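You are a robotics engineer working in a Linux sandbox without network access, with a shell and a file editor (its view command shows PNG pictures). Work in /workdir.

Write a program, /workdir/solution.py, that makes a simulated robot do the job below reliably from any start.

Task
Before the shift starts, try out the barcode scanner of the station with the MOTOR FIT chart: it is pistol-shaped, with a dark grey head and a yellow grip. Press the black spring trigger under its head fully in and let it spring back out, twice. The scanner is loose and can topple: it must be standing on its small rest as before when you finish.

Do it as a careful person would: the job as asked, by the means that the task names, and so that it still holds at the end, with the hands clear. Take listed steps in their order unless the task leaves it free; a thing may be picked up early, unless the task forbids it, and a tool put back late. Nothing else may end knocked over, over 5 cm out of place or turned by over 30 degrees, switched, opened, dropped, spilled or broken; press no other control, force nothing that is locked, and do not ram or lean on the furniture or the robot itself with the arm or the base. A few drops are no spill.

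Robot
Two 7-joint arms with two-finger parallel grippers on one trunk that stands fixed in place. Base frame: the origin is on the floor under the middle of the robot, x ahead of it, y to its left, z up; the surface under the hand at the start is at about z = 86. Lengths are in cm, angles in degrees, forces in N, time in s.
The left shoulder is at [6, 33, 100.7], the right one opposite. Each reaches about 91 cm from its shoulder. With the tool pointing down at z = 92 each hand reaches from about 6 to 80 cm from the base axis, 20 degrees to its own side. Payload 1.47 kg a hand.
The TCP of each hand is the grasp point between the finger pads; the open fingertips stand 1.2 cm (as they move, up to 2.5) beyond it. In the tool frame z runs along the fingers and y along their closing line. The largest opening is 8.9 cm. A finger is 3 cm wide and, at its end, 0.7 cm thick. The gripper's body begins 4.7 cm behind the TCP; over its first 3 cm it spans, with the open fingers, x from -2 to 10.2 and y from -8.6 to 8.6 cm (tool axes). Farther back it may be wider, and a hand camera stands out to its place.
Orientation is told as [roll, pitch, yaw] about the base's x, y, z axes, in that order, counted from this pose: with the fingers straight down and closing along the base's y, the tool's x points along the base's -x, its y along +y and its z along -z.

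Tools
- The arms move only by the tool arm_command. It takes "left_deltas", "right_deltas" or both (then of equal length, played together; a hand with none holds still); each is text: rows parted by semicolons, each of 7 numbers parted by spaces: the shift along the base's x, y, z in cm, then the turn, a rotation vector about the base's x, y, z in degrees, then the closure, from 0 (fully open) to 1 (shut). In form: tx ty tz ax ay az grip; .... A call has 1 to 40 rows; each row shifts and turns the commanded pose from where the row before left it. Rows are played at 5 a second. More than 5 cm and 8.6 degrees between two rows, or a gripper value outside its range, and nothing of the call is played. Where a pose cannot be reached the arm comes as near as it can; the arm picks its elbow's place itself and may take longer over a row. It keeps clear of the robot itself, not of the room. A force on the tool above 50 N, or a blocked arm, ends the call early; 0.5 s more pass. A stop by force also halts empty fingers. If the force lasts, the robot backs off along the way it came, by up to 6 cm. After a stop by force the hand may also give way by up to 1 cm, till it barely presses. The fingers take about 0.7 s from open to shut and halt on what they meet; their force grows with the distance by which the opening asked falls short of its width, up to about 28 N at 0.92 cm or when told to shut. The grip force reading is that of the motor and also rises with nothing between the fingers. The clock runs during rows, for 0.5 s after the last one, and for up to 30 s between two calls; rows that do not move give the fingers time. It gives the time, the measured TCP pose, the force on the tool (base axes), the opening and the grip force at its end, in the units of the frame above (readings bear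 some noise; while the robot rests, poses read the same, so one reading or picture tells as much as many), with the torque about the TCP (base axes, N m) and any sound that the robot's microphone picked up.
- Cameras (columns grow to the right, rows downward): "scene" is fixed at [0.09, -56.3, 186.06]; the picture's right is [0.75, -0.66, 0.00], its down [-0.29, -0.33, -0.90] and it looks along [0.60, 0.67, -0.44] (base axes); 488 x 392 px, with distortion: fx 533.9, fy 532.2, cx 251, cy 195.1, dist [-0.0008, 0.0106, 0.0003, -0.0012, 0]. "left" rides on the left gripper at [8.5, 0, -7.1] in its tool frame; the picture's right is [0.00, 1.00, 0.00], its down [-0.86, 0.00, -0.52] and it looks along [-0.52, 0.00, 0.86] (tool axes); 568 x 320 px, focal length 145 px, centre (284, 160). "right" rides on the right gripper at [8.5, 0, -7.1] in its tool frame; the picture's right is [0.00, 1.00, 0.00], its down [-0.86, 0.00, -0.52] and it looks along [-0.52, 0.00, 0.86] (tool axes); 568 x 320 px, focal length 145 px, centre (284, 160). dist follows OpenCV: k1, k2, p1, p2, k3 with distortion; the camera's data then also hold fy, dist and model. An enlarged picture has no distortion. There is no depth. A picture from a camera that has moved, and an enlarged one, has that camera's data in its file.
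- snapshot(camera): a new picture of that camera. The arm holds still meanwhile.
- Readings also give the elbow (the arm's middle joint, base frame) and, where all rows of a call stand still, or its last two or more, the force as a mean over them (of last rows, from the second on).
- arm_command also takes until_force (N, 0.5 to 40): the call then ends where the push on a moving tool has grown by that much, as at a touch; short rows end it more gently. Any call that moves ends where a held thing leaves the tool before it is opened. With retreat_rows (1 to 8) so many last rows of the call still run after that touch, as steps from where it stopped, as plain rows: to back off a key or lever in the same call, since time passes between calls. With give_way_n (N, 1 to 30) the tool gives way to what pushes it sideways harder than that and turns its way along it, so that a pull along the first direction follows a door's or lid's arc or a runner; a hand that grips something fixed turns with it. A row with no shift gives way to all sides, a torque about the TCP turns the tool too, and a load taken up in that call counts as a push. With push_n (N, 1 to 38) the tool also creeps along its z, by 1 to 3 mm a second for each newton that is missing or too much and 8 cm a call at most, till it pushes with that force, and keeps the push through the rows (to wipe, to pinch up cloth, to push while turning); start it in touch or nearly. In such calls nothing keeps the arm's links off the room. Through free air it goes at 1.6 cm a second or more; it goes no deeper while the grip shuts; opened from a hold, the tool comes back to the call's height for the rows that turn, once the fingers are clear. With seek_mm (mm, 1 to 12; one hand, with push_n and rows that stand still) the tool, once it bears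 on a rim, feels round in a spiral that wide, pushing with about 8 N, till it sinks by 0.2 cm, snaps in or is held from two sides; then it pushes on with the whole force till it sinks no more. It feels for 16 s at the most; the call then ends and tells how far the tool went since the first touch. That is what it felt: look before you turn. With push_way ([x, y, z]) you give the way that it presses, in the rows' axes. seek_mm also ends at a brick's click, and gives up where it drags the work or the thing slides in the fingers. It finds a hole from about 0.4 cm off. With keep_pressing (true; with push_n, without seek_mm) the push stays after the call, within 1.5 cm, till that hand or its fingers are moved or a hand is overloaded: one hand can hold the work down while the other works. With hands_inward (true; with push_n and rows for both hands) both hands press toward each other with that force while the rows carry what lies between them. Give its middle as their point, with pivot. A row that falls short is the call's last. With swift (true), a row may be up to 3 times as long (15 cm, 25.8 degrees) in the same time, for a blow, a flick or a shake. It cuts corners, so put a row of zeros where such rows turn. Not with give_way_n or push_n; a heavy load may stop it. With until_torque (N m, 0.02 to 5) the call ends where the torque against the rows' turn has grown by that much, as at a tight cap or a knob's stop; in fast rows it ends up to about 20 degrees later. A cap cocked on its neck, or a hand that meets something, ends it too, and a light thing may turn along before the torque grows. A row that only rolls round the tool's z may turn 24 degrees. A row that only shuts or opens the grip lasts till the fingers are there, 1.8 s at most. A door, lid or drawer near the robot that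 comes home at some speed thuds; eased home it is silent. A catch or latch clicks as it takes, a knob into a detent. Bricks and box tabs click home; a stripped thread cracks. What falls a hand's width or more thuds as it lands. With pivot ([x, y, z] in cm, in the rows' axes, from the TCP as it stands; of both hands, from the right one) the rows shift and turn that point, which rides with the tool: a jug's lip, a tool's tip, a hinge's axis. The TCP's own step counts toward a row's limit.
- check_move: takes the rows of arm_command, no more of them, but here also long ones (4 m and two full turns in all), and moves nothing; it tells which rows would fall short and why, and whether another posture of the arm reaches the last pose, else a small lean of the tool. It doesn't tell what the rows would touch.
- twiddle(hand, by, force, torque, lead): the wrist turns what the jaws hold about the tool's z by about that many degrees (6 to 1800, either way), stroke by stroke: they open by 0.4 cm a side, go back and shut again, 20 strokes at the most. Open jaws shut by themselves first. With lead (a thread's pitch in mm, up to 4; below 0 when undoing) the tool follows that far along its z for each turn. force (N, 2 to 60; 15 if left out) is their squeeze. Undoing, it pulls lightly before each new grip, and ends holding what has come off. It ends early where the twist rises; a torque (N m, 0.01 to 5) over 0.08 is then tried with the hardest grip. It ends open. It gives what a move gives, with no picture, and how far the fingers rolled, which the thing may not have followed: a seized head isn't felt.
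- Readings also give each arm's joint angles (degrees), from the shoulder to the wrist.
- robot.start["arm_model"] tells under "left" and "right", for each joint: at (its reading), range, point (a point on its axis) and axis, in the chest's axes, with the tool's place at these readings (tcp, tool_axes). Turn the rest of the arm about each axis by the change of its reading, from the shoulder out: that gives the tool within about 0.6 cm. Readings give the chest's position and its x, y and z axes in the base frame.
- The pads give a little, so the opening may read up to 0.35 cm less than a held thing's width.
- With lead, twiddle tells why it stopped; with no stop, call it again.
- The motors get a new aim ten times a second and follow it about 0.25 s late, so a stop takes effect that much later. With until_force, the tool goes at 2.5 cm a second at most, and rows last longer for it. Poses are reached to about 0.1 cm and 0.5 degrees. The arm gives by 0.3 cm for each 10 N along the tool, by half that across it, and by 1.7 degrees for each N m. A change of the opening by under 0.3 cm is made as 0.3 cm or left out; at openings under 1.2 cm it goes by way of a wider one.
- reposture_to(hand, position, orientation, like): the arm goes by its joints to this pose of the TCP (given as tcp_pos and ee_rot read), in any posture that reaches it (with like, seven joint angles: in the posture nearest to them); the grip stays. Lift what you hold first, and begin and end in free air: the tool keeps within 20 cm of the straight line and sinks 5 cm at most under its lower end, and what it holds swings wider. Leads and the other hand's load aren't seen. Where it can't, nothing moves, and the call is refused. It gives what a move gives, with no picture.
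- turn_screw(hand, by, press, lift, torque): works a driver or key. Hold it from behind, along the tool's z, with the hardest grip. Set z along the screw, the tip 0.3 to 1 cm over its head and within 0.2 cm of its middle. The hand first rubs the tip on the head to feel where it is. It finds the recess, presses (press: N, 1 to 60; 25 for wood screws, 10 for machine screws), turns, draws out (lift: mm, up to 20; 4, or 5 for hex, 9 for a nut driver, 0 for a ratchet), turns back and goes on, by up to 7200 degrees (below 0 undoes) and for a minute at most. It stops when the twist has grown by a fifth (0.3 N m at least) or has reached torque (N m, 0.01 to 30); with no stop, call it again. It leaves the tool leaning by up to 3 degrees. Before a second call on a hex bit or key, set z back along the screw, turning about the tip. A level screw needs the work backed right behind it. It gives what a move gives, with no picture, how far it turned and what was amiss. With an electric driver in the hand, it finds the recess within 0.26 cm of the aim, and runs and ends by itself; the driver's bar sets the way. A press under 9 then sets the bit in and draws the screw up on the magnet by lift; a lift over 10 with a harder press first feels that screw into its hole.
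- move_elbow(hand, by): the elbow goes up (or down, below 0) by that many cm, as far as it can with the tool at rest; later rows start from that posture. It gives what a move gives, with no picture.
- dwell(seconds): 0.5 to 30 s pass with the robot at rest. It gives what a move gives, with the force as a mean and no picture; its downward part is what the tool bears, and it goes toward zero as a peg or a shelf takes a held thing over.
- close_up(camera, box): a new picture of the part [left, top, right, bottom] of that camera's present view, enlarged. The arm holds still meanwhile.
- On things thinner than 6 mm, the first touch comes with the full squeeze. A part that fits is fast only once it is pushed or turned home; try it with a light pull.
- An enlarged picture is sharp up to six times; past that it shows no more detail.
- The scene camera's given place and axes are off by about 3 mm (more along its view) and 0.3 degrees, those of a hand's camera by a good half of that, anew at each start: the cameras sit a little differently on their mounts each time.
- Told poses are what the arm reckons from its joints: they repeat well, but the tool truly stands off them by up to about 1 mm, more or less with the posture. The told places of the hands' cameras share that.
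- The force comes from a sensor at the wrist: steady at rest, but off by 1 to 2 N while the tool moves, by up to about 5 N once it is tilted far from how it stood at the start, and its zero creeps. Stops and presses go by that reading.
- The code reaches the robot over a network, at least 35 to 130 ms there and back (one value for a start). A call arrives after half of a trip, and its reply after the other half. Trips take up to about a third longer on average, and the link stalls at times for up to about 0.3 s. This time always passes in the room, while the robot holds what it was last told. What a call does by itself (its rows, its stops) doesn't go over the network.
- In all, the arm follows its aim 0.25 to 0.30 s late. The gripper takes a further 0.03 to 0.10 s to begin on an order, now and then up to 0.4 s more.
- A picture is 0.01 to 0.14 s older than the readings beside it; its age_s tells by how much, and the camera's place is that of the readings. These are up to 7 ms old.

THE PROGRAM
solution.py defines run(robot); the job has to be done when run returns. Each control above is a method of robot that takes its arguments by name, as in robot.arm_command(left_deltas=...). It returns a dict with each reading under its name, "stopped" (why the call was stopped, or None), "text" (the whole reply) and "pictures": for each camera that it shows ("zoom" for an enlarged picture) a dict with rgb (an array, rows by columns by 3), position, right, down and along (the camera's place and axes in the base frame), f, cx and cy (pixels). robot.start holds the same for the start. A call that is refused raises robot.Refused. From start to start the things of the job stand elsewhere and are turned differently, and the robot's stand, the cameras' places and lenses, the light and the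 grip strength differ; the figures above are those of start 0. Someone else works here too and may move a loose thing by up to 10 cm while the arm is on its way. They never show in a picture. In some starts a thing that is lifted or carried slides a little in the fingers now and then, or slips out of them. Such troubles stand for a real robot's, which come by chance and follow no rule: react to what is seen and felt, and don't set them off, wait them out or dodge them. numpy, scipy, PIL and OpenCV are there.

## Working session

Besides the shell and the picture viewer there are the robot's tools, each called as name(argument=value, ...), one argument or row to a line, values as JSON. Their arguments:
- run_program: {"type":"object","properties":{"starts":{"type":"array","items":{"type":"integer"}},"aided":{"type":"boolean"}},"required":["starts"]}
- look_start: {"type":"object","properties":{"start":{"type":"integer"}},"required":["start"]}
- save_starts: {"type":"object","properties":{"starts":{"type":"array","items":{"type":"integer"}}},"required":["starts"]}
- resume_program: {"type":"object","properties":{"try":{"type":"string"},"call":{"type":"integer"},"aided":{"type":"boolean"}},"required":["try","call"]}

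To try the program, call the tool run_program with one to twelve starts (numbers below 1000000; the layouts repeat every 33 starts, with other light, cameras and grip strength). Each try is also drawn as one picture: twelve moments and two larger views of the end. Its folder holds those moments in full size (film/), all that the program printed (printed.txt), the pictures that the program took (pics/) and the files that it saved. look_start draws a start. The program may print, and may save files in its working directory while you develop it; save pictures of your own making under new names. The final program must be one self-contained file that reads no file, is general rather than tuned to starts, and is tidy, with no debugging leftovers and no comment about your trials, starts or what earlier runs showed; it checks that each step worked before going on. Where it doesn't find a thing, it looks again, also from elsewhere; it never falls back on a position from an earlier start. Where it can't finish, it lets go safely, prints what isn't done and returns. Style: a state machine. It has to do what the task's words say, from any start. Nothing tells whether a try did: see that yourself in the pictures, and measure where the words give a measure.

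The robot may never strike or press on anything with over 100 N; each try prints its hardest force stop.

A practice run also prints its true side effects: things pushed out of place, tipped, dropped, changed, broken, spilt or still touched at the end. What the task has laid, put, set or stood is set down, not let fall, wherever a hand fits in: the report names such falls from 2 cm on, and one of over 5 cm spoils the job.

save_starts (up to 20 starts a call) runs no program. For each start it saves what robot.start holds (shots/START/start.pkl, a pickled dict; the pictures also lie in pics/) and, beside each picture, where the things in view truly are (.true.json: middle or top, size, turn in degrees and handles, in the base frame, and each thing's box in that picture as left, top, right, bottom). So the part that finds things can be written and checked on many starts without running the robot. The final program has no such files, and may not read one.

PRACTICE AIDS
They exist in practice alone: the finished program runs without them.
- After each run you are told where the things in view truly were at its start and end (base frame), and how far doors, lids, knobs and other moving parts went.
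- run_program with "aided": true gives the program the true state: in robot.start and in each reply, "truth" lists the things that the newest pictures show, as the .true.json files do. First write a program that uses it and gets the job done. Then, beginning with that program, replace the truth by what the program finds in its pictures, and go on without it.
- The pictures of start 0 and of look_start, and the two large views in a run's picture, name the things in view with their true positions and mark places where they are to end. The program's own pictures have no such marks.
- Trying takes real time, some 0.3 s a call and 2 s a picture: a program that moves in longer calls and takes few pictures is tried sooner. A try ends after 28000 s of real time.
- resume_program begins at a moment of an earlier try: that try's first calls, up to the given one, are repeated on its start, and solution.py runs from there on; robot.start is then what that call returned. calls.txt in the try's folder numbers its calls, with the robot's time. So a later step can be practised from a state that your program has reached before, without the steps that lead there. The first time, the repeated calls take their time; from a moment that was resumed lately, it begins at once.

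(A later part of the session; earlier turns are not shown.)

View /workdir/dev/m.png

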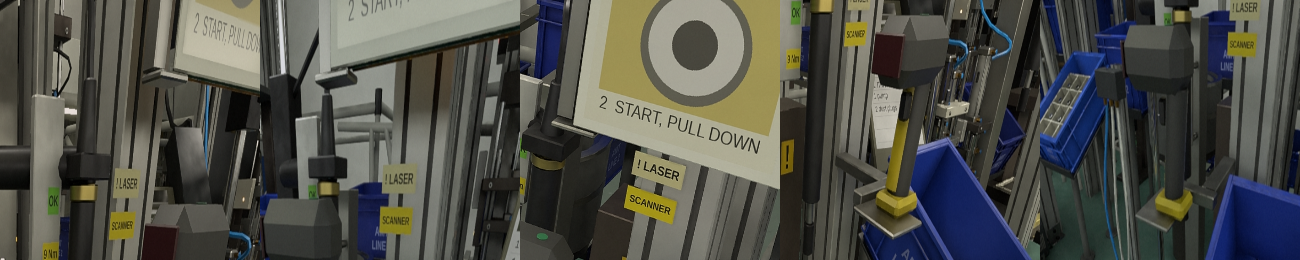

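run_program(
  starts=[6611,6612,6613,6614,6615,6616,6617,6618,6619,6620,6621],
)

```text
start 6611: the program ran to its end; ended at 42 s after 27 calls; force stops 0; side effects: none; picture: runs/014_start6611/film.png
truly, at the start (base frame, cm): motor station scanner trigger middle [70.8, -9.7, 136.1], slid to -0.0 (shut 0.0, open 0.4); barcode scanner middle [71.0, -9.1, 134.6], turned 161.0 degrees; parts crate middle [70.2, -29.2, 118.0], turned -90.0 degrees; rusty valve with a torn seal middle [51.0, 21.0, 88.1], turned -60.0 degrees; actuator housing middle [56.0, 33.0, 88.5], turned -88.0 degrees; non-return valve middle [53.4, 14.2, 88.5], turned 17.0 degrees
truly, at the end (base frame, cm): motor station scanner trigger middle [71.0, -9.3, 136.1], slid to -0.0 (shut 0.0, open 0.4); barcode scanner middle [71.2, -8.8, 134.6], turned 162.0 degrees; parts crate middle [70.2, -29.2, 118.0], turned -90.0 degrees; pump cover middle [65.2, -25.5, 110.4], turned -90.0 degrees; pump cover middle [65.2, -32.9, 110.4], turned -90.0 degrees; pump cover middle [70.6, -25.5, 113.0], turned -90.0 degrees; pump cover middle [70.6, -32.9, 113.0], turned -90.0 degrees; motor station emergency stop middle [73.9, 34.3, 156.7], slid to -0.0 (shut 0.0, open 0.8); pump cover middle [76.1, -25.5, 115.5], turned -90.0 degrees; pump cover middle [76.1, -32.9, 115.5], turned -90.0 degrees; motor station reset button middle [76.0, 40.4, 157.1], slid to -0.0 (shut 0.0, open 0.4); motor station mode switch middle [75.1, 44.0, 156.9], turned to 0.0 degrees (shut 0.0, open 90.0)
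truly, parts that move: motor station scanner trigger slides from 0 (shut) to 4 (open) mm: -0 at the start, -0 to 4 on the way, -0 at the end; motor station emergency stop slides from 0 (shut) to 8 (open) mm: -0 at the start, -0 to -0 on the way, -0 at the end; motor station reset button slides from 0 (shut) to 4 (open) mm: -0 at the start, -0 to -0 on the way, -0 at the end; motor station mode switch turns from 0 (shut) to 90 (open) degrees: 0 at the start, 0 to 0 on the way, 0 at the end; motor station nutrunner slides from 0 (shut) to 210 (open) mm: -0 at the start, -0 to -0 on the way, -0 at the end; front instruction leaf turns from 0 (shut) to 95 (open) degrees: 0 at the start, 0 to 0 on the way, 0 at the end; middle instruction leaf turns from 0 (shut) to 91 (open) degrees: 0 at the start, 0 to 0 on the way, 0 at the end; back instruction leaf turns from 0 (shut) to 87 (open) degrees: 0 at the start, 0 to 0 on the way, 0 at the end
The scanner stands at [71.0, -9.1, 126.5], turned 161 degrees.
Press 1: the trigger is in, at an opening of 4.4 cm.
Press 2: the trigger is in, at an opening of 4.4 cm.
Done: the trigger was pressed twice and the scanner stands on its rest.

start 6612: the program ran to its end; ended at 38 s after 27 calls; force stops 0; side effects: none; picture: runs/014_start6612/film.png
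truly, at the start (base frame, cm): motor station scanner trigger middle [69.4, -0.5, 136.1], slid to -0.0 (shut 0.0, open 0.4); barcode scanner middle [69.7, 0.0, 134.6], turned 147.0 degrees; rusty valve with a torn seal middle [51.0, 31.0, 88.1], turned -60.0 degrees; non-return valve middle [53.4, 24.2, 88.5], turned 17.0 degrees; parts crate middle [70.2, -19.2, 118.0], turned -90.0 degrees; non-return valve middle [53.4, 20.6, 88.5], turned -4.0 degrees; non-return valve middle [57.0, 24.2, 88.5], turned -169.0 degrees; non-return valve middle [53.4, 17.0, 88.5], turned 33.0 degrees; non-return valve middle [57.0, 20.6, 88.5], turned -21.0 degrees; actuator housing middle [56.0, 43.0, 88.5], turned -88.0 degrees; non-return valve middle [57.0, 17.0, 88.5], turned -36.0 degrees; non-return valve middle [60.6, 24.2, 88.5], turned -44.0 degrees
truly, at the end (base frame, cm): motor station scanner trigger middle [69.4, -0.5, 136.1], slid to -0.0 (shut 0.0, open 0.4); barcode scanner middle [69.7, 0.0, 134.6], turned 147.0 degrees; pump cover middle [65.2, -22.9, 110.4], turned -90.0 degrees; parts crate middle [70.2, -19.2, 118.0], turned -90.0 degrees; pump cover middle [65.2, -15.5, 110.4], turned -90.0 degrees; pump cover middle [70.6, -22.9, 113.0], turned -90.0 degrees; pump cover middle [70.6, -15.5, 113.0], turned -90.0 degrees; pump cover middle [76.1, -22.9, 115.5], turned -90.0 degrees; pump cover middle [76.1, -15.5, 115.5], turned -90.0 degrees; motor station emergency stop middle [73.9, 44.3, 156.7], slid to -0.0 (shut 0.0, open 0.8)
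truly, parts that move: motor station scanner trigger slides from 0 (shut) to 4 (open) mm: -0 at the start, -0 to 4 on the way, -0 at the end; motor station emergency stop slides from 0 (shut) to 8 (open) mm: -0 at the start, -0 to -0 on the way, -0 at the end; motor station nutrunner slides from 0 (shut) to 210 (open) mm: -0 at the start, -0 to -0 on the way, -0 at the end; front instruction leaf turns from 0 (shut) to 95 (open) degrees: 0 at the start, 0 to 0 on the way, 0 at the end; middle instruction leaf turns from 0 (shut) to 91 (open) degrees: 0 at the start, 0 to 0 on the way, 0 at the end; back instruction leaf turns from 0 (shut) to 87 (open) degrees: 0 at the start, 0 to 0 on the way, 0 at the end; motor station clamp arm turns from -2 (shut) to 70 (open) degrees: 66.4 at the start, 66.4 to 66.4 on the way, 66.4 at the end; motor station toggle clamp turns from 0 (shut) to 70 (open) degrees: 70 at the start, 70 to 70 on the way, 70 at the end
The scanner stands at [69.6, -0.4, 126.6], turned 147 degrees.
Press 1: the trigger is in, at an opening of 4.41 cm.
Press 2: the trigger is in, at an opening of 4.41 cm.
Done: the trigger was pressed twice and the scanner stands on its rest.

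start 6613: the program ran to its end; ended at 42 s after 27 calls; force stops 0; side effects: none; picture: runs/014_start6613/film.png
truly, at the start (base frame, cm): motor station scanner trigger middle [70.3, -13.7, 136.1], slid to -0.0 (shut 0.0, open 0.4); barcode scanner middle [70.6, -14.2, 134.6], turned 33.0 degrees; parts crate middle [70.2, -34.2, 118.0], turned -90.0 degrees; pump cover middle [70.6, -30.5, 113.0], turned -90.0 degrees; rusty valve with a torn seal middle [51.0, 16.0, 88.1], turned -60.0 degrees; actuator housing middle [56.0, 28.0, 88.5], turned -88.0 degrees; pump motor middle [62.2, 46.1, 92.7], turned -81.0 degrees; pump cover middle [76.1, -30.5, 115.5], turned -90.0 degrees; job card middle [55.0, -22.0, 86.0], turned -85.0 degrees
truly, at the end (base frame, cm): motor station scanner trigger middle [70.4, -13.8, 136.1], slid to -0.0 (shut 0.0, open 0.4); barcode scanner middle [70.8, -14.3, 134.6], turned 33.0 degrees; parts crate middle [70.2, -34.2, 118.0], turned -90.0 degrees; pump cover middle [65.2, -30.5, 110.4], turned -90.0 degrees; pump cover middle [70.6, -30.5, 113.0], turned -90.0 degrees; pump cover middle [70.6, -37.9, 113.0], turned -90.0 degrees; motor station emergency stop middle [73.9, 29.3, 156.7], slid to -0.0 (shut 0.0, open 0.8); pump cover middle [76.1, -30.5, 115.5], turned -90.0 degrees; pump cover middle [76.1, -37.9, 115.5], turned -90.0 degrees; motor station mode switch middle [75.1, 39.0, 156.9], turned to 0.0 degrees (shut 0.0, open 90.0)
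truly, parts that move: motor station scanner trigger slides from 0 (shut) to 4 (open) mm: -0 at the start, -0 to 4 on the way, -0 at the end; motor station emergency stop slides from 0 (shut) to 8 (open) mm: -0 at the start, -0 to -0 on the way, -0 at the end; motor station mode switch turns from 0 (shut) to 90 (open) degrees: 0 at the start, 0 to 0 on the way, 0 at the end; front instruction leaf turns from 0 (shut) to 95 (open) degrees: 0 at the start, 0 to 0 on the way, 0 at the end; middle instruction leaf turns from 0 (shut) to 91 (open) degrees: 0 at the start, 0 to 0 on the way, 0 at the end; back instruction leaf turns from 0 (shut) to 87 (open) degrees: 0 at the start, 0 to 0 on the way, 0 at the end; motor station nutrunner slides from 0 (shut) to 210 (open) mm: -0 at the start, -0 to -0 on the way, -0 at the end; motor station clamp arm turns from -2 (shut) to 70 (open) degrees: 66.4 at the start, 66.4 to 66.4 on the way, 66.4 at the end
The scanner stands at [70.6, -13.9, 126.3], turned 34 degrees.
Press 1: the trigger is in, at an opening of 4.41 cm.
Press 2: the trigger is in, at an opening of 4.41 cm.
Done: the trigger was pressed twice and the scanner stands on its rest.

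start 6614: the program ran to its end; ended at 43 s after 30 calls; force stops 0; side effects: none; picture: runs/014_start6614/film.png
truly, at the start (base frame, cm): motor station scanner trigger middle [66.0, -14.3, 136.1], slid to -0.0 (shut 0.0, open 0.4); barcode scanner middle [66.5, -14.6, 134.6], turned 58.0 degrees; pump cover middle [60.2, -30.5, 110.4], turned -90.0 degrees; pump cover middle [60.2, -37.9, 110.4], turned -90.0 degrees; parts crate middle [65.2, -34.2, 118.0], turned -90.0 degrees; pump cover middle [65.6, -30.5, 113.0], turned -90.0 degrees; pump cover middle [65.6, -37.9, 113.0], turned -90.0 degrees; pump cover middle [71.1, -30.5, 115.5], turned -90.0 degrees; pump cover middle [71.1, -37.9, 115.5], turned -90.0 degrees; actuator housing middle [51.0, 28.0, 88.5], turned -88.0 degrees; rusty valve with a torn seal middle [46.0, 16.0, 88.1], turned -60.0 degrees; pump motor middle [57.2, 46.1, 92.7], turned -81.0 degrees; motor station start button middle [60.6, -28.5, 91.6], slid to -0.0 (shut 0.0, open 0.4); job card middle [50.0, -22.0, 86.0], turned -85.0 degrees; pump motor middle [57.2, 54.0, 92.7], turned -82.0 degrees; non-return valve middle [48.4, 9.2, 88.5], turned 17.0 degrees
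truly, at the end (base frame, cm): motor station scanner trigger middle [65.9, -14.2, 136.1], slid to -0.0 (shut 0.0, open 0.4); barcode scanner middle [66.4, -14.6, 134.6], turned 58.0 degrees; parts crate middle [65.2, -34.2, 118.0], turned -90.0 degrees; pump cover middle [60.2, -30.5, 110.4], turned -90.0 degrees; pump cover middle [60.2, -37.9, 110.4], turned -90.0 degrees; pump cover middle [65.6, -30.5, 113.0], turned -90.0 degrees; pump cover middle [65.6, -37.9, 113.0], turned -90.0 degrees; motor station emergency stop middle [68.9, 29.3, 156.7], slid to -0.0 (shut 0.0, open 0.8); pump cover middle [71.1, -30.5, 115.5], turned -90.0 degrees; pump cover middle [71.1, -37.9, 115.5], turned -90.0 degrees; motor station mode switch middle [70.1, 39.0, 156.9], turned to 0.0 degrees (shut 0.0, open 90.0); front instruction leaf middle [71.2, -26.4, 166.0], turned to 0.0 degrees (shut 0.0, open 95.0); middle instruction leaf middle [72.1, -28.1, 166.0], turned to 0.0 degrees (shut 0.0, open 91.0); back instruction leaf middle [73.0, -29.8, 166.0], turned to 0.0 degrees (shut 0.0, open 87.0)
truly, parts that move: motor station scanner trigger slides from 0 (shut) to 4 (open) mm: -0 at the start, -0 to 4 on the way, -0 at the end; motor station start button slides from 0 (shut) to 4 (open) mm: -0 at the start, -0 to -0 on the way, -0 at the end; motor station emergency stop slides from 0 (shut) to 8 (open) mm: -0 at the start, -0 to -0 on the way, -0 at the end; motor station mode switch turns from 0 (shut) to 90 (open) degrees: 0 at the start, 0 to 0 on the way, 0 at the end; front instruction leaf turns from 0 (shut) to 95 (open) degrees: 0 at the start, 0 to 0 on the way, 0 at the end; middle instruction leaf turns from 0 (shut) to 91 (open) degrees: 0 at the start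, 0 to 0 on the way, 0 at the end; back instruction leaf turns from 0 (shut) to 87 (open) degrees: 0 at the start, 0 to 0 on the way, 0 at the end; motor station nutrunner slides from 0 (shut) to 210 (open) mm: -0 at the start, -0 to -0 on the way, -0 at the end
The scanner stands at [66.7, -14.6, 126.1], turned 57 degrees.
Press 1: the trigger is in, at an opening of 4.35 cm.
Press 2: the trigger is in, at an opening of 4.35 cm.
Done: the trigger was pressed twice and the scanner stands on its rest.

start 6615: the program ran to its end; ended at 39 s after 27 calls; force stops 0; side effects: none; picture: runs/014_start6615/film.png
truly, at the start (base frame, cm): motor station scanner trigger middle [74.3, 5.2, 136.1], slid to -0.0 (shut 0.0, open 0.4); barcode scanner middle [74.7, 5.6, 134.6], turned 130.0 degrees; rusty valve with a torn seal middle [56.0, 36.0, 88.1], turned -60.0 degrees; non-return valve middle [58.4, 29.2, 88.5], turned 17.0 degrees; non-return valve middle [58.4, 25.6, 88.5], turned -4.0 degrees; non-return valve middle [58.4, 22.0, 88.5], turned 33.0 degrees
truly, at the end (base frame, cm): motor station scanner trigger middle [74.4, 5.2, 136.1], slid to -0.0 (shut 0.0, open 0.4); barcode scanner middle [74.8, 5.6, 134.6], turned 130.0 degrees; pump cover middle [70.2, -17.9, 110.4], turned -90.0 degrees; parts crate middle [75.2, -14.2, 118.0], turned -90.0 degrees; pump cover middle [70.2, -10.5, 110.4], turned -90.0 degrees; pump cover middle [75.6, -17.9, 113.0], turned -90.0 degrees; pump cover middle [75.6, -10.5, 113.0], turned -90.0 degrees
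truly, parts that move: motor station scanner trigger slides from 0 (shut) to 4 (open) mm: -0 at the start, -0 to 4 on the way, -0 at the end; motor station nutrunner slides from 0 (shut) to 210 (open) mm: -0 at the start, -0 to -0 on the way, -0 at the end; front instruction leaf turns from 0 (shut) to 95 (open) degrees: 0 at the start, 0 to 0 on the way, 0 at the end; motor station emergency stop slides from 0 (shut) to 8 (open) mm: -0 at the start, -0 to -0 on the way, -0 at the end; middle instruction leaf turns from 0 (shut) to 91 (open) degrees: 0 at the start, 0 to 0 on the way, 0 at the end; back instruction leaf turns from 0 (shut) to 87 (open) degrees: 0 at the start, 0 to 0 on the way, 0 at the end; motor station clamp arm turns from -2 (shut) to 70 (open) degrees: 66.4 at the start, 66.4 to 66.4 on the way, 66.4 at the end; motor station clamp pad slides from 0 (shut) to 1 (open) mm: -0 at the start, -0 to -0 on the way, -0 at the end
The scanner stands at [74.5, 5.6, 126.0], turned 130 degrees.
Press 1: the trigger is in, at an opening of 4.35 cm.
Press 2: the trigger is in, at an opening of 4.41 cm.
Done: the trigger was pressed twice and the scanner stands on its rest.

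start 6616: the program ran to its end; ended at 39 s after 27 calls; force stops 0; side effects: none; picture: runs/014_start6616/film.png
truly, at the start (base frame, cm): motor station scanner trigger middle [63.5, -8.2, 136.1], slid to -0.0 (shut 0.0, open 0.4); barcode scanner middle [64.1, -8.2, 134.6], turned 90.0 degrees; parts crate middle [65.2, -29.2, 118.0], turned -90.0 degrees; rusty valve with a torn seal middle [46.0, 21.0, 88.1], turned -60.0 degrees; actuator housing middle [51.0, 33.0, 88.5], turned -88.0 degrees; non-return valve middle [48.4, 14.2, 88.5], turned 17.0 degrees; pump motor middle [57.2, 51.1, 92.7], turned -81.0 degrees; motor station start button middle [60.6, -23.5, 91.6], slid to -0.0 (shut 0.0, open 0.4); non-return valve middle [52.0, 14.2, 88.5], turned -169.0 degrees; non-return valve middle [48.4, 10.6, 88.5], turned -4.0 degrees; job card middle [50.0, -17.0, 86.0], turned -85.0 degrees; actuator housing middle [57.0, -45.0, 88.5], turned -90.0 degrees
truly, at the end (base frame, cm): motor station scanner trigger middle [63.5, -8.2, 136.1], slid to -0.0 (shut 0.0, open 0.4); barcode scanner middle [64.1, -8.2, 134.6], turned 90.0 degrees; parts crate middle [65.2, -29.2, 118.0], turned -90.0 degrees; pump cover middle [60.2, -25.5, 110.4], turned -90.0 degrees; pump cover middle [60.2, -32.9, 110.4], turned -90.0 degrees; pump cover middle [65.6, -25.5, 113.0], turned -90.0 degrees; pump cover middle [65.6, -32.9, 113.0], turned -90.0 degrees; motor station emergency stop middle [68.9, 34.3, 156.7], slid to -0.0 (shut 0.0, open 0.8); pump cover middle [71.1, -25.5, 115.5], turned -90.0 degrees; pump cover middle [71.1, -32.9, 115.5], turned -90.0 degrees; motor station mode switch middle [70.1, 44.0, 156.9], turned to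 0.0 degrees (shut 0.0, open 90.0); front instruction leaf middle [71.2, -21.4, 166.0], turned to 0.0 degrees (shut 0.0, open 95.0); middle instruction leaf middle [72.1, -23.1, 166.0], turned to 0.0 degrees (shut 0.0, open 91.0); back instruction leaf middle [73.0, -24.7, 166.0], turned to 0.0 degrees (shut 0.0, open 87.0)
truly, parts that move: motor station scanner trigger slides from 0 (shut) to 4 (open) mm: -0 at the start, -0 to 4 on the way, -0 at the end; motor station start button slides from 0 (shut) to 4 (open) mm: -0 at the start, -0 to -0 on the way, -0 at the end; front instruction leaf turns from 0 (shut) to 95 (open) degrees: 0 at the start, 0 to 0 on the way, 0 at the end; middle instruction leaf turns from 0 (shut) to 91 (open) degrees: 0 at the start, 0 to 0 on the way, 0 at the end; back instruction leaf turns from 0 (shut) to 87 (open) degrees: 0 at the start, 0 to 0 on the way, 0 at the end; motor station emergency stop slides from 0 (shut) to 8 (open) mm: -0 at the start, -0 to -0 on the way, -0 at the end; motor station mode switch turns from 0 (shut) to 90 (open) degrees: 0 at the start, 0 to 0 on the way, 0 at the end; motor station nutrunner slides from 0 (shut) to 210 (open) mm: -0 at the start, -0 to -0 on the way, -0 at the end
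The scanner stands at [63.8, -8.1, 126.2], turned 89 degrees.
Press 1: the trigger is in, at an opening of 4.35 cm.
Press 2: the trigger is in, at an opening of 4.35 cm.
Done: the trigger was pressed twice and the scanner stands on its rest.

start 6617: the program ran to its end; ended at 37 s after 27 calls; force stops 0; side effects: none; picture: runs/014_start6617/film.png
truly, at the start (base frame, cm): motor station scanner trigger middle [65.2, -19.0, 136.1], slid to -0.0 (shut 0.0, open 0.4); barcode scanner middle [65.5, -19.5, 134.6], turned 34.0 degrees; pump cover middle [60.2, -35.5, 110.4], turned -90.0 degrees; pump cover middle [60.2, -42.9, 110.4], turned -90.0 degrees; parts crate middle [65.2, -39.2, 118.0], turned -90.0 degrees; pump cover middle [65.6, -35.5, 113.0], turned -90.0 degrees; pump cover middle [65.6, -42.9, 113.0], turned -90.0 degrees; pump motor middle [57.2, 41.1, 92.7], turned -81.0 degrees; pump cover middle [71.1, -42.9, 115.5], turned -90.0 degrees; actuator housing middle [51.0, 23.0, 88.5], turned -88.0 degrees; job card middle [50.0, -27.0, 86.0], turned -85.0 degrees; pump motor middle [49.1, 57.0, 92.7], turned -77.0 degrees; pump motor middle [57.2, 49.0, 92.7], turned -82.0 degrees; motor station start button middle [60.6, -33.5, 91.6], slid to -0.0 (shut 0.0, open 0.4); rusty valve with a torn seal middle [46.0, 11.0, 88.1], turned -60.0 degrees; pump motor middle [65.2, 41.0, 92.7], turned -82.0 degrees
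truly, at the end (base frame, cm): motor station scanner trigger middle [65.2, -18.9, 136.1], slid to -0.0 (shut 0.0, open 0.4); barcode scanner middle [65.5, -19.4, 134.6], turned 34.0 degrees; parts crate middle [65.2, -39.2, 118.0], turned -90.0 degrees; pump cover middle [60.2, -35.5, 110.4], turned -90.0 degrees; pump cover middle [65.6, -35.5, 113.0], turned -90.0 degrees; pump cover middle [60.2, -42.9, 110.4], turned -90.0 degrees; motor station emergency stop middle [68.9, 24.3, 156.7], slid to -0.0 (shut 0.0, open 0.8); pump cover middle [65.6, -42.9, 113.0], turned -90.0 degrees; pump cover middle [71.1, -35.5, 115.5], turned -90.0 degrees; motor station mode switch middle [70.1, 34.0, 156.9], turned to 0.0 degrees (shut 0.0, open 90.0); motor station reset button middle [71.0, 30.4, 157.1], slid to -0.0 (shut 0.0, open 0.4); pump cover middle [71.1, -42.9, 115.5], turned -90.0 degrees; front instruction leaf middle [71.2, -31.4, 166.0], turned to 0.0 degrees (shut 0.0, open 95.0); middle instruction leaf middle [72.1, -33.1, 166.0], turned to 0.0 degrees (shut 0.0, open 91.0); back instruction leaf middle [73.0, -34.8, 166.0], turned to 0.0 degrees (shut 0.0, open 87.0)
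truly, parts that move: motor station scanner trigger slides from 0 (shut) to 4 (open) mm: -0 at the start, -0 to 4 on the way, -0 at the end; motor station start button slides from 0 (shut) to 4 (open) mm: -0 at the start, -0 to -0 on the way, -0 at the end; motor station emergency stop slides from 0 (shut) to 8 (open) mm: -0 at the start, -0 to -0 on the way, -0 at the end; motor station mode switch turns from 0 (shut) to 90 (open) degrees: 0 at the start, 0 to 0 on the way, 0 at the end; motor station reset button slides from 0 (shut) to 4 (open) mm: -0 at the start, -0 to -0 on the way, -0 at the end; front instruction leaf turns from 0 (shut) to 95 (open) degrees: 0 at the start, 0 to 0 on the way, 0 at the end; middle instruction leaf turns from 0 (shut) to 91 (open) degrees: 0 at the start, 0 to 0 on the way, 0 at the end; back instruction leaf turns from 0 (shut) to 87 (open) degrees: 0 at the start, 0 to 0 on the way, 0 at the end
The scanner stands at [65.4, -19.5, 126.3], turned 35 degrees.
Press 1: the trigger is in, at an opening of 4.36 cm.
Press 2: the trigger is in, at an opening of 4.39 cm.
Done: the trigger was pressed twice and the scanner stands on its rest.

start 6618: the program ran to its end; ended at 37 s after 27 calls; force stops 0; side effects: none; picture: runs/014_start6618/film.png
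truly, at the start (base frame, cm): motor station scanner trigger middle [64.4, -18.1, 136.1], slid to -0.0 (shut 0.0, open 0.4); barcode scanner middle [64.8, -18.5, 134.6], turned 46.0 degrees; pump cover middle [60.2, -35.5, 110.4], turned -90.0 degrees; pump cover middle [60.2, -42.9, 110.4], turned -90.0 degrees; parts crate middle [65.2, -39.2, 118.0], turned -90.0 degrees; pump cover middle [65.6, -35.5, 113.0], turned -90.0 degrees; pump cover middle [65.6, -42.9, 113.0], turned -90.0 degrees; pump motor middle [57.2, 41.1, 92.7], turned -81.0 degrees; pump cover middle [71.1, -35.5, 115.5], turned -90.0 degrees; pump cover middle [71.1, -42.9, 115.5], turned -90.0 degrees; actuator housing middle [51.0, 23.0, 88.5], turned -88.0 degrees; job card middle [50.0, -27.0, 86.0], turned -85.0 degrees; pump motor middle [49.1, 57.0, 92.7], turned -77.0 degrees; pump motor middle [57.2, 49.0, 92.7], turned -82.0 degrees; motor station start button middle [60.6, -33.5, 91.6], slid to -0.0 (shut 0.0, open 0.4); rusty valve with a torn seal middle [46.0, 11.0, 88.1], turned -60.0 degrees
truly, at the end (base frame, cm): motor station scanner trigger middle [64.5, -18.1, 136.1], slid to -0.0 (shut 0.0, open 0.4); barcode scanner middle [64.9, -18.6, 134.6], turned 45.0 degrees; parts crate middle [65.2, -39.2, 118.0], turned -90.0 degrees; pump cover middle [60.2, -35.5, 110.4], turned -90.0 degrees; pump cover middle [65.6, -35.5, 113.0], turned -90.0 degrees; pump cover middle [60.2, -42.9, 110.4], turned -90.0 degrees; motor station emergency stop middle [68.9, 24.3, 156.7], slid to -0.0 (shut 0.0, open 0.8); pump cover middle [65.6, -42.9, 113.0], turned -90.0 degrees; pump cover middle [71.1, -35.5, 115.5], turned -90.0 degrees; motor station mode switch middle [70.1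, 34.0, 156.9], turned to 0.0 degrees (shut 0.0, open 90.0); motor station reset button middle [71.0, 30.4, 157.1], slid to -0.0 (shut 0.0, open 0.4); pump cover middle [71.1, -42.9, 115.5], turned -90.0 degrees; front instruction leaf middle [71.2, -31.4, 166.0], turned to 0.0 degrees (shut 0.0, open 95.0); middle instruction leaf middle [72.1, -33.1, 166.0], turned to 0.0 degrees (shut 0.0, open 91.0); back instruction leaf middle [73.0, -34.8, 166.0], turned to 0.0 degrees (shut 0.0, open 87.0)
truly, parts that move: motor station scanner trigger slides from 0 (shut) to 4 (open) mm: -0 at the start, -0 to 4 on the way, -0 at the end; motor station start button slides from 0 (shut) to 4 (open) mm: -0 at the start, -0 to -0 on the way, -0 at the end; motor station emergency stop slides from 0 (shut) to 8 (open) mm: -0 at the start, -0 to -0 on the way, -0 at the end; motor station mode switch turns from 0 (shut) to 90 (open) degrees: 0 at the start, 0 to 0 on the way, 0 at the end; motor station reset button slides from 0 (shut) to 4 (open) mm: -0 at the start, -0 to -0 on the way, -0 at the end; front instruction leaf turns from 0 (shut) to 95 (open) degrees: 0 at the start, 0 to 0 on the way, 0 at the end; middle instruction leaf turns from 0 (shut) to 91 (open) degrees: 0 at the start, 0 to 0 on the way, 0 at the end; back instruction leaf turns from 0 (shut) to 87 (open) degrees: 0 at the start, 0 to 0 on the way, 0 at the end
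The scanner stands at [64.8, -18.6, 126.5], turned 46 degrees.
Press 1: the trigger is in, at an opening of 4.41 cm.
Press 2: the trigger is in, at an opening of 4.41 cm.
Done: the trigger was pressed twice and the scanner stands on its rest.

start 6619: the program ran to its end; ended at 39 s after 27 calls; force stops 0; side effects: none; picture: runs/014_start6619/film.png
truly, at the start (base frame, cm): motor station scanner trigger middle [63.8, -10.3, 136.1], slid to -0.0 (shut 0.0, open 0.4); barcode scanner middle [64.4, -10.3, 134.6], turned 83.0 degrees; parts crate middle [65.2, -29.2, 118.0], turned -90.0 degrees; rusty valve with a torn seal middle [46.0, 21.0, 88.1], turned -60.0 degrees; actuator housing middle [51.0, 33.0, 88.5], turned -88.0 degrees; non-return valve middle [48.4, 14.2, 88.5], turned 17.0 degrees; pump motor middle [57.2, 51.1, 92.7], turned -81.0 degrees; motor station start button middle [60.6, -23.5, 91.6], slid to -0.0 (shut 0.0, open 0.4); non-return valve middle [52.0, 14.2, 88.5], turned -169.0 degrees; non-return valve middle [48.4, 10.6, 88.5], turned -4.0 degrees; job card middle [50.0, -17.0, 86.0], turned -85.0 degrees; actuator housing middle [57.0, -45.0, 88.5], turned -90.0 degrees
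truly, at the end (base frame, cm): motor station scanner trigger middle [63.6, -10.2, 136.1], slid to -0.0 (shut 0.0, open 0.4); barcode scanner middle [64.2, -10.3, 134.6], turned 84.0 degrees; parts crate middle [65.2, -29.2, 118.0], turned -90.0 degrees; pump cover middle [60.2, -25.5, 110.4], turned -90.0 degrees; pump cover middle [60.2, -32.9, 110.4], turned -90.0 degrees; pump cover middle [65.6, -25.5, 113.0], turned -90.0 degrees; pump cover middle [65.6, -32.9, 113.0], turned -90.0 degrees; motor station emergency stop middle [68.9, 34.3, 156.7], slid to -0.0 (shut 0.0, open 0.8); pump cover middle [71.1, -25.5, 115.5], turned -90.0 degrees; pump cover middle [71.1, -32.9, 115.5], turned -90.0 degrees; motor station mode switch middle [70.1, 44.0, 156.9], turned to 0.0 degrees (shut 0.0, open 90.0); front instruction leaf middle [71.2, -21.4, 166.0], turned to 0.0 degrees (shut 0.0, open 95.0); middle instruction leaf middle [72.1, -23.1, 166.0], turned to 0.0 degrees (shut 0.0, open 91.0); back instruction leaf middle [73.0, -24.7, 166.0], turned to 0.0 degrees (shut 0.0, open 87.0)
truly, parts that move: motor station scanner trigger slides from 0 (shut) to 4 (open) mm: -0 at the start, -0 to 4 on the way, -0 at the end; motor station start button slides from 0 (shut) to 4 (open) mm: -0 at the start, -0 to -0 on the way, -0 at the end; motor station emergency stop slides from 0 (shut) to 8 (open) mm: -0 at the start, -0 to -0 on the way, -0 at the end; motor station mode switch turns from 0 (shut) to 90 (open) degrees: 0 at the start, 0 to 0 on the way, 0 at the end; front instruction leaf turns from 0 (shut) to 95 (open) degrees: 0 at the start, 0 to 0 on the way, 0 at the end; middle instruction leaf turns from 0 (shut) to 91 (open) degrees: 0 at the start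, 0 to 0 on the way, 0 at the end; back instruction leaf turns from 0 (shut) to 87 (open) degrees: 0 at the start, 0 to 0 on the way, 0 at the end; motor station nutrunner slides from 0 (shut) to 210 (open) mm: -0 at the start, -0 to -0 on the way, -0 at the end
The scanner stands at [64.6, -10.1, 126.1], turned 83 degrees.
Press 1: the trigger is in, at an opening of 4.37 cm.
Press 2: the trigger is in, at an opening of 4.37 cm.
Done: the trigger was pressed twice and the scanner stands on its rest.

start 6620: the program ran to its end; ended at 44 s after 27 calls; force stops 0; side effects: none; picture: runs/014_start6620/film.png
truly, at the start (base frame, cm): motor station scanner trigger middle [73.5, 5.7, 136.1], slid to -0.0 (shut 0.0, open 0.4); barcode scanner middle [73.1, 6.1, 134.6], turned -136.0 degrees; rusty valve with a torn seal middle [56.0, 36.0, 88.1], turned -60.0 degrees; non-return valve middle [58.4, 29.2, 88.5], turned 17.0 degrees; non-return valve middle [58.4, 25.6, 88.5], turned -4.0 degrees; non-return valve middle [58.4, 22.0, 88.5], turned 33.0 degrees
truly, at the end (base frame, cm): motor station scanner trigger middle [73.4, 5.8, 136.1], slid to -0.0 (shut 0.0, open 0.4); barcode scanner middle [73.0, 6.2, 134.6], turned -136.0 degrees; pump cover middle [70.2, -17.9, 110.4], turned -90.0 degrees; parts crate middle [75.2, -14.2, 118.0], turned -90.0 degrees; pump cover middle [70.2, -10.5, 110.4], turned -90.0 degrees; pump cover middle [75.6, -17.9, 113.0], turned -90.0 degrees; pump cover middle [75.6, -10.5, 113.0], turned -90.0 degrees
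truly, parts that move: motor station scanner trigger slides from 0 (shut) to 4 (open) mm: -0 at the start, -0 to 4 on the way, -0 at the end; front instruction leaf turns from 0 (shut) to 95 (open) degrees: 0 at the start, 0 to 0 on the way, 0 at the end; middle instruction leaf turns from 0 (shut) to 91 (open) degrees: 0 at the start, 0 to 0 on the way, 0 at the end; back instruction leaf turns from 0 (shut) to 87 (open) degrees: 0 at the start, 0 to 0 on the way, 0 at the end; motor station nutrunner slides from 0 (shut) to 210 (open) mm: -0 at the start, -0 to -0 on the way, -0 at the end; motor station start button slides from 0 (shut) to 4 (open) mm: -0 at the start, -0 to -0 on the way, -0 at the end; motor station clamp arm turns from -2 (shut) to 70 (open) degrees: 66.4 at the start, 66.4 to 66.4 on the way, 66.4 at the end; motor station toggle clamp turns from 0 (shut) to 70 (open) degrees: 70 at the start, 70 to 70 on the way, 70 at the end
The scanner stands at [73.3, 6.2, 126.3], turned -137 degrees.
Press 1: the trigger is in, at an opening of 4.36 cm.
Press 2: the trigger is in, at an opening of 4.36 cm.
Done: the trigger was pressed twice and the scanner stands on its rest.

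start 6621: the program ran to its end; ended at 42 s after 27 calls; force stops 0; side effects: none; picture: runs/014_start6621/film.png
truly, at the start (base frame, cm): barcode scanner middle [68.1, -11.2, 134.6], turned -24.0 degrees; parts crate middle [70.2, -29.2, 118.0], turned -90.0 degrees; rusty valve with a torn seal middle [51.0, 21.0, 88.1], turned -60.0 degrees; actuator housing middle [56.0, 33.0, 88.5], turned -88.0 degrees; non-return valve middle [53.4, 14.2, 88.5], turned 17.0 degrees
truly, at the end (base frame, cm): motor station scanner trigger middle [68.6, -10.3, 136.1], slid to -0.0 (shut 0.0, open 0.4); barcode scanner middle [68.4, -10.8, 134.6], turned -23.0 degrees; parts crate middle [70.2, -29.2, 118.0], turned -90.0 degrees; pump cover middle [65.2, -25.5, 110.4], turned -90.0 degrees; pump cover middle [65.2, -32.9, 110.4], turned -90.0 degrees; pump cover middle [70.6, -25.5, 113.0], turned -90.0 degrees; pump cover middle [70.6, -32.9, 113.0], turned -90.0 degrees; motor station emergency stop middle [73.9, 34.3, 156.7], slid to -0.0 (shut 0.0, open 0.8); pump cover middle [76.1, -25.5, 115.5], turned -90.0 degrees; pump cover middle [76.1, -32.9, 115.5], turned -90.0 degrees; motor station mode switch middle [75.1, 44.0, 156.9], turned to 0.0 degrees (shut 0.0, open 90.0)
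truly, parts that move: motor station emergency stop slides from 0 (shut) to 8 (open) mm: -0 at the start, -0 to -0 on the way, -0 at the end; motor station scanner trigger slides from 0 (shut) to 4 (open) mm: -0 at the start, -0 to 4 on the way, -0 at the end; motor station mode switch turns from 0 (shut) to 90 (open) degrees: 0 at the start, 0 to 0 on the way, 0 at the end; motor station nutrunner slides from 0 (shut) to 210 (open) mm: -0 at the start, -0 to -0 on the way, -0 at the end; front instruction leaf turns from 0 (shut) to 95 (open) degrees: 0 at the start, 0 to 0 on the way, 0 at the end; middle instruction leaf turns from 0 (shut) to 91 (open) degrees: 0 at the start, 0 to 0 on the way, 0 at the end; back instruction leaf turns from 0 (shut) to 87 (open) degrees: 0 at the start, 0 to 0 on the way, 0 at the end; motor station clamp arm turns from -2 (shut) to 70 (open) degrees: 66.4 at the start, 66.4 to 66.4 on the way, 66.4 at the end
The scanner stands at [68.4, -10.9, 126.4], turned -24 degrees.
Press 1: the trigger is in, at an opening of 4.35 cm.
Press 2: the trigger is in, at an opening of 4.35 cm.
Done: the trigger was pressed twice and the scanner stands on its rest.
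```

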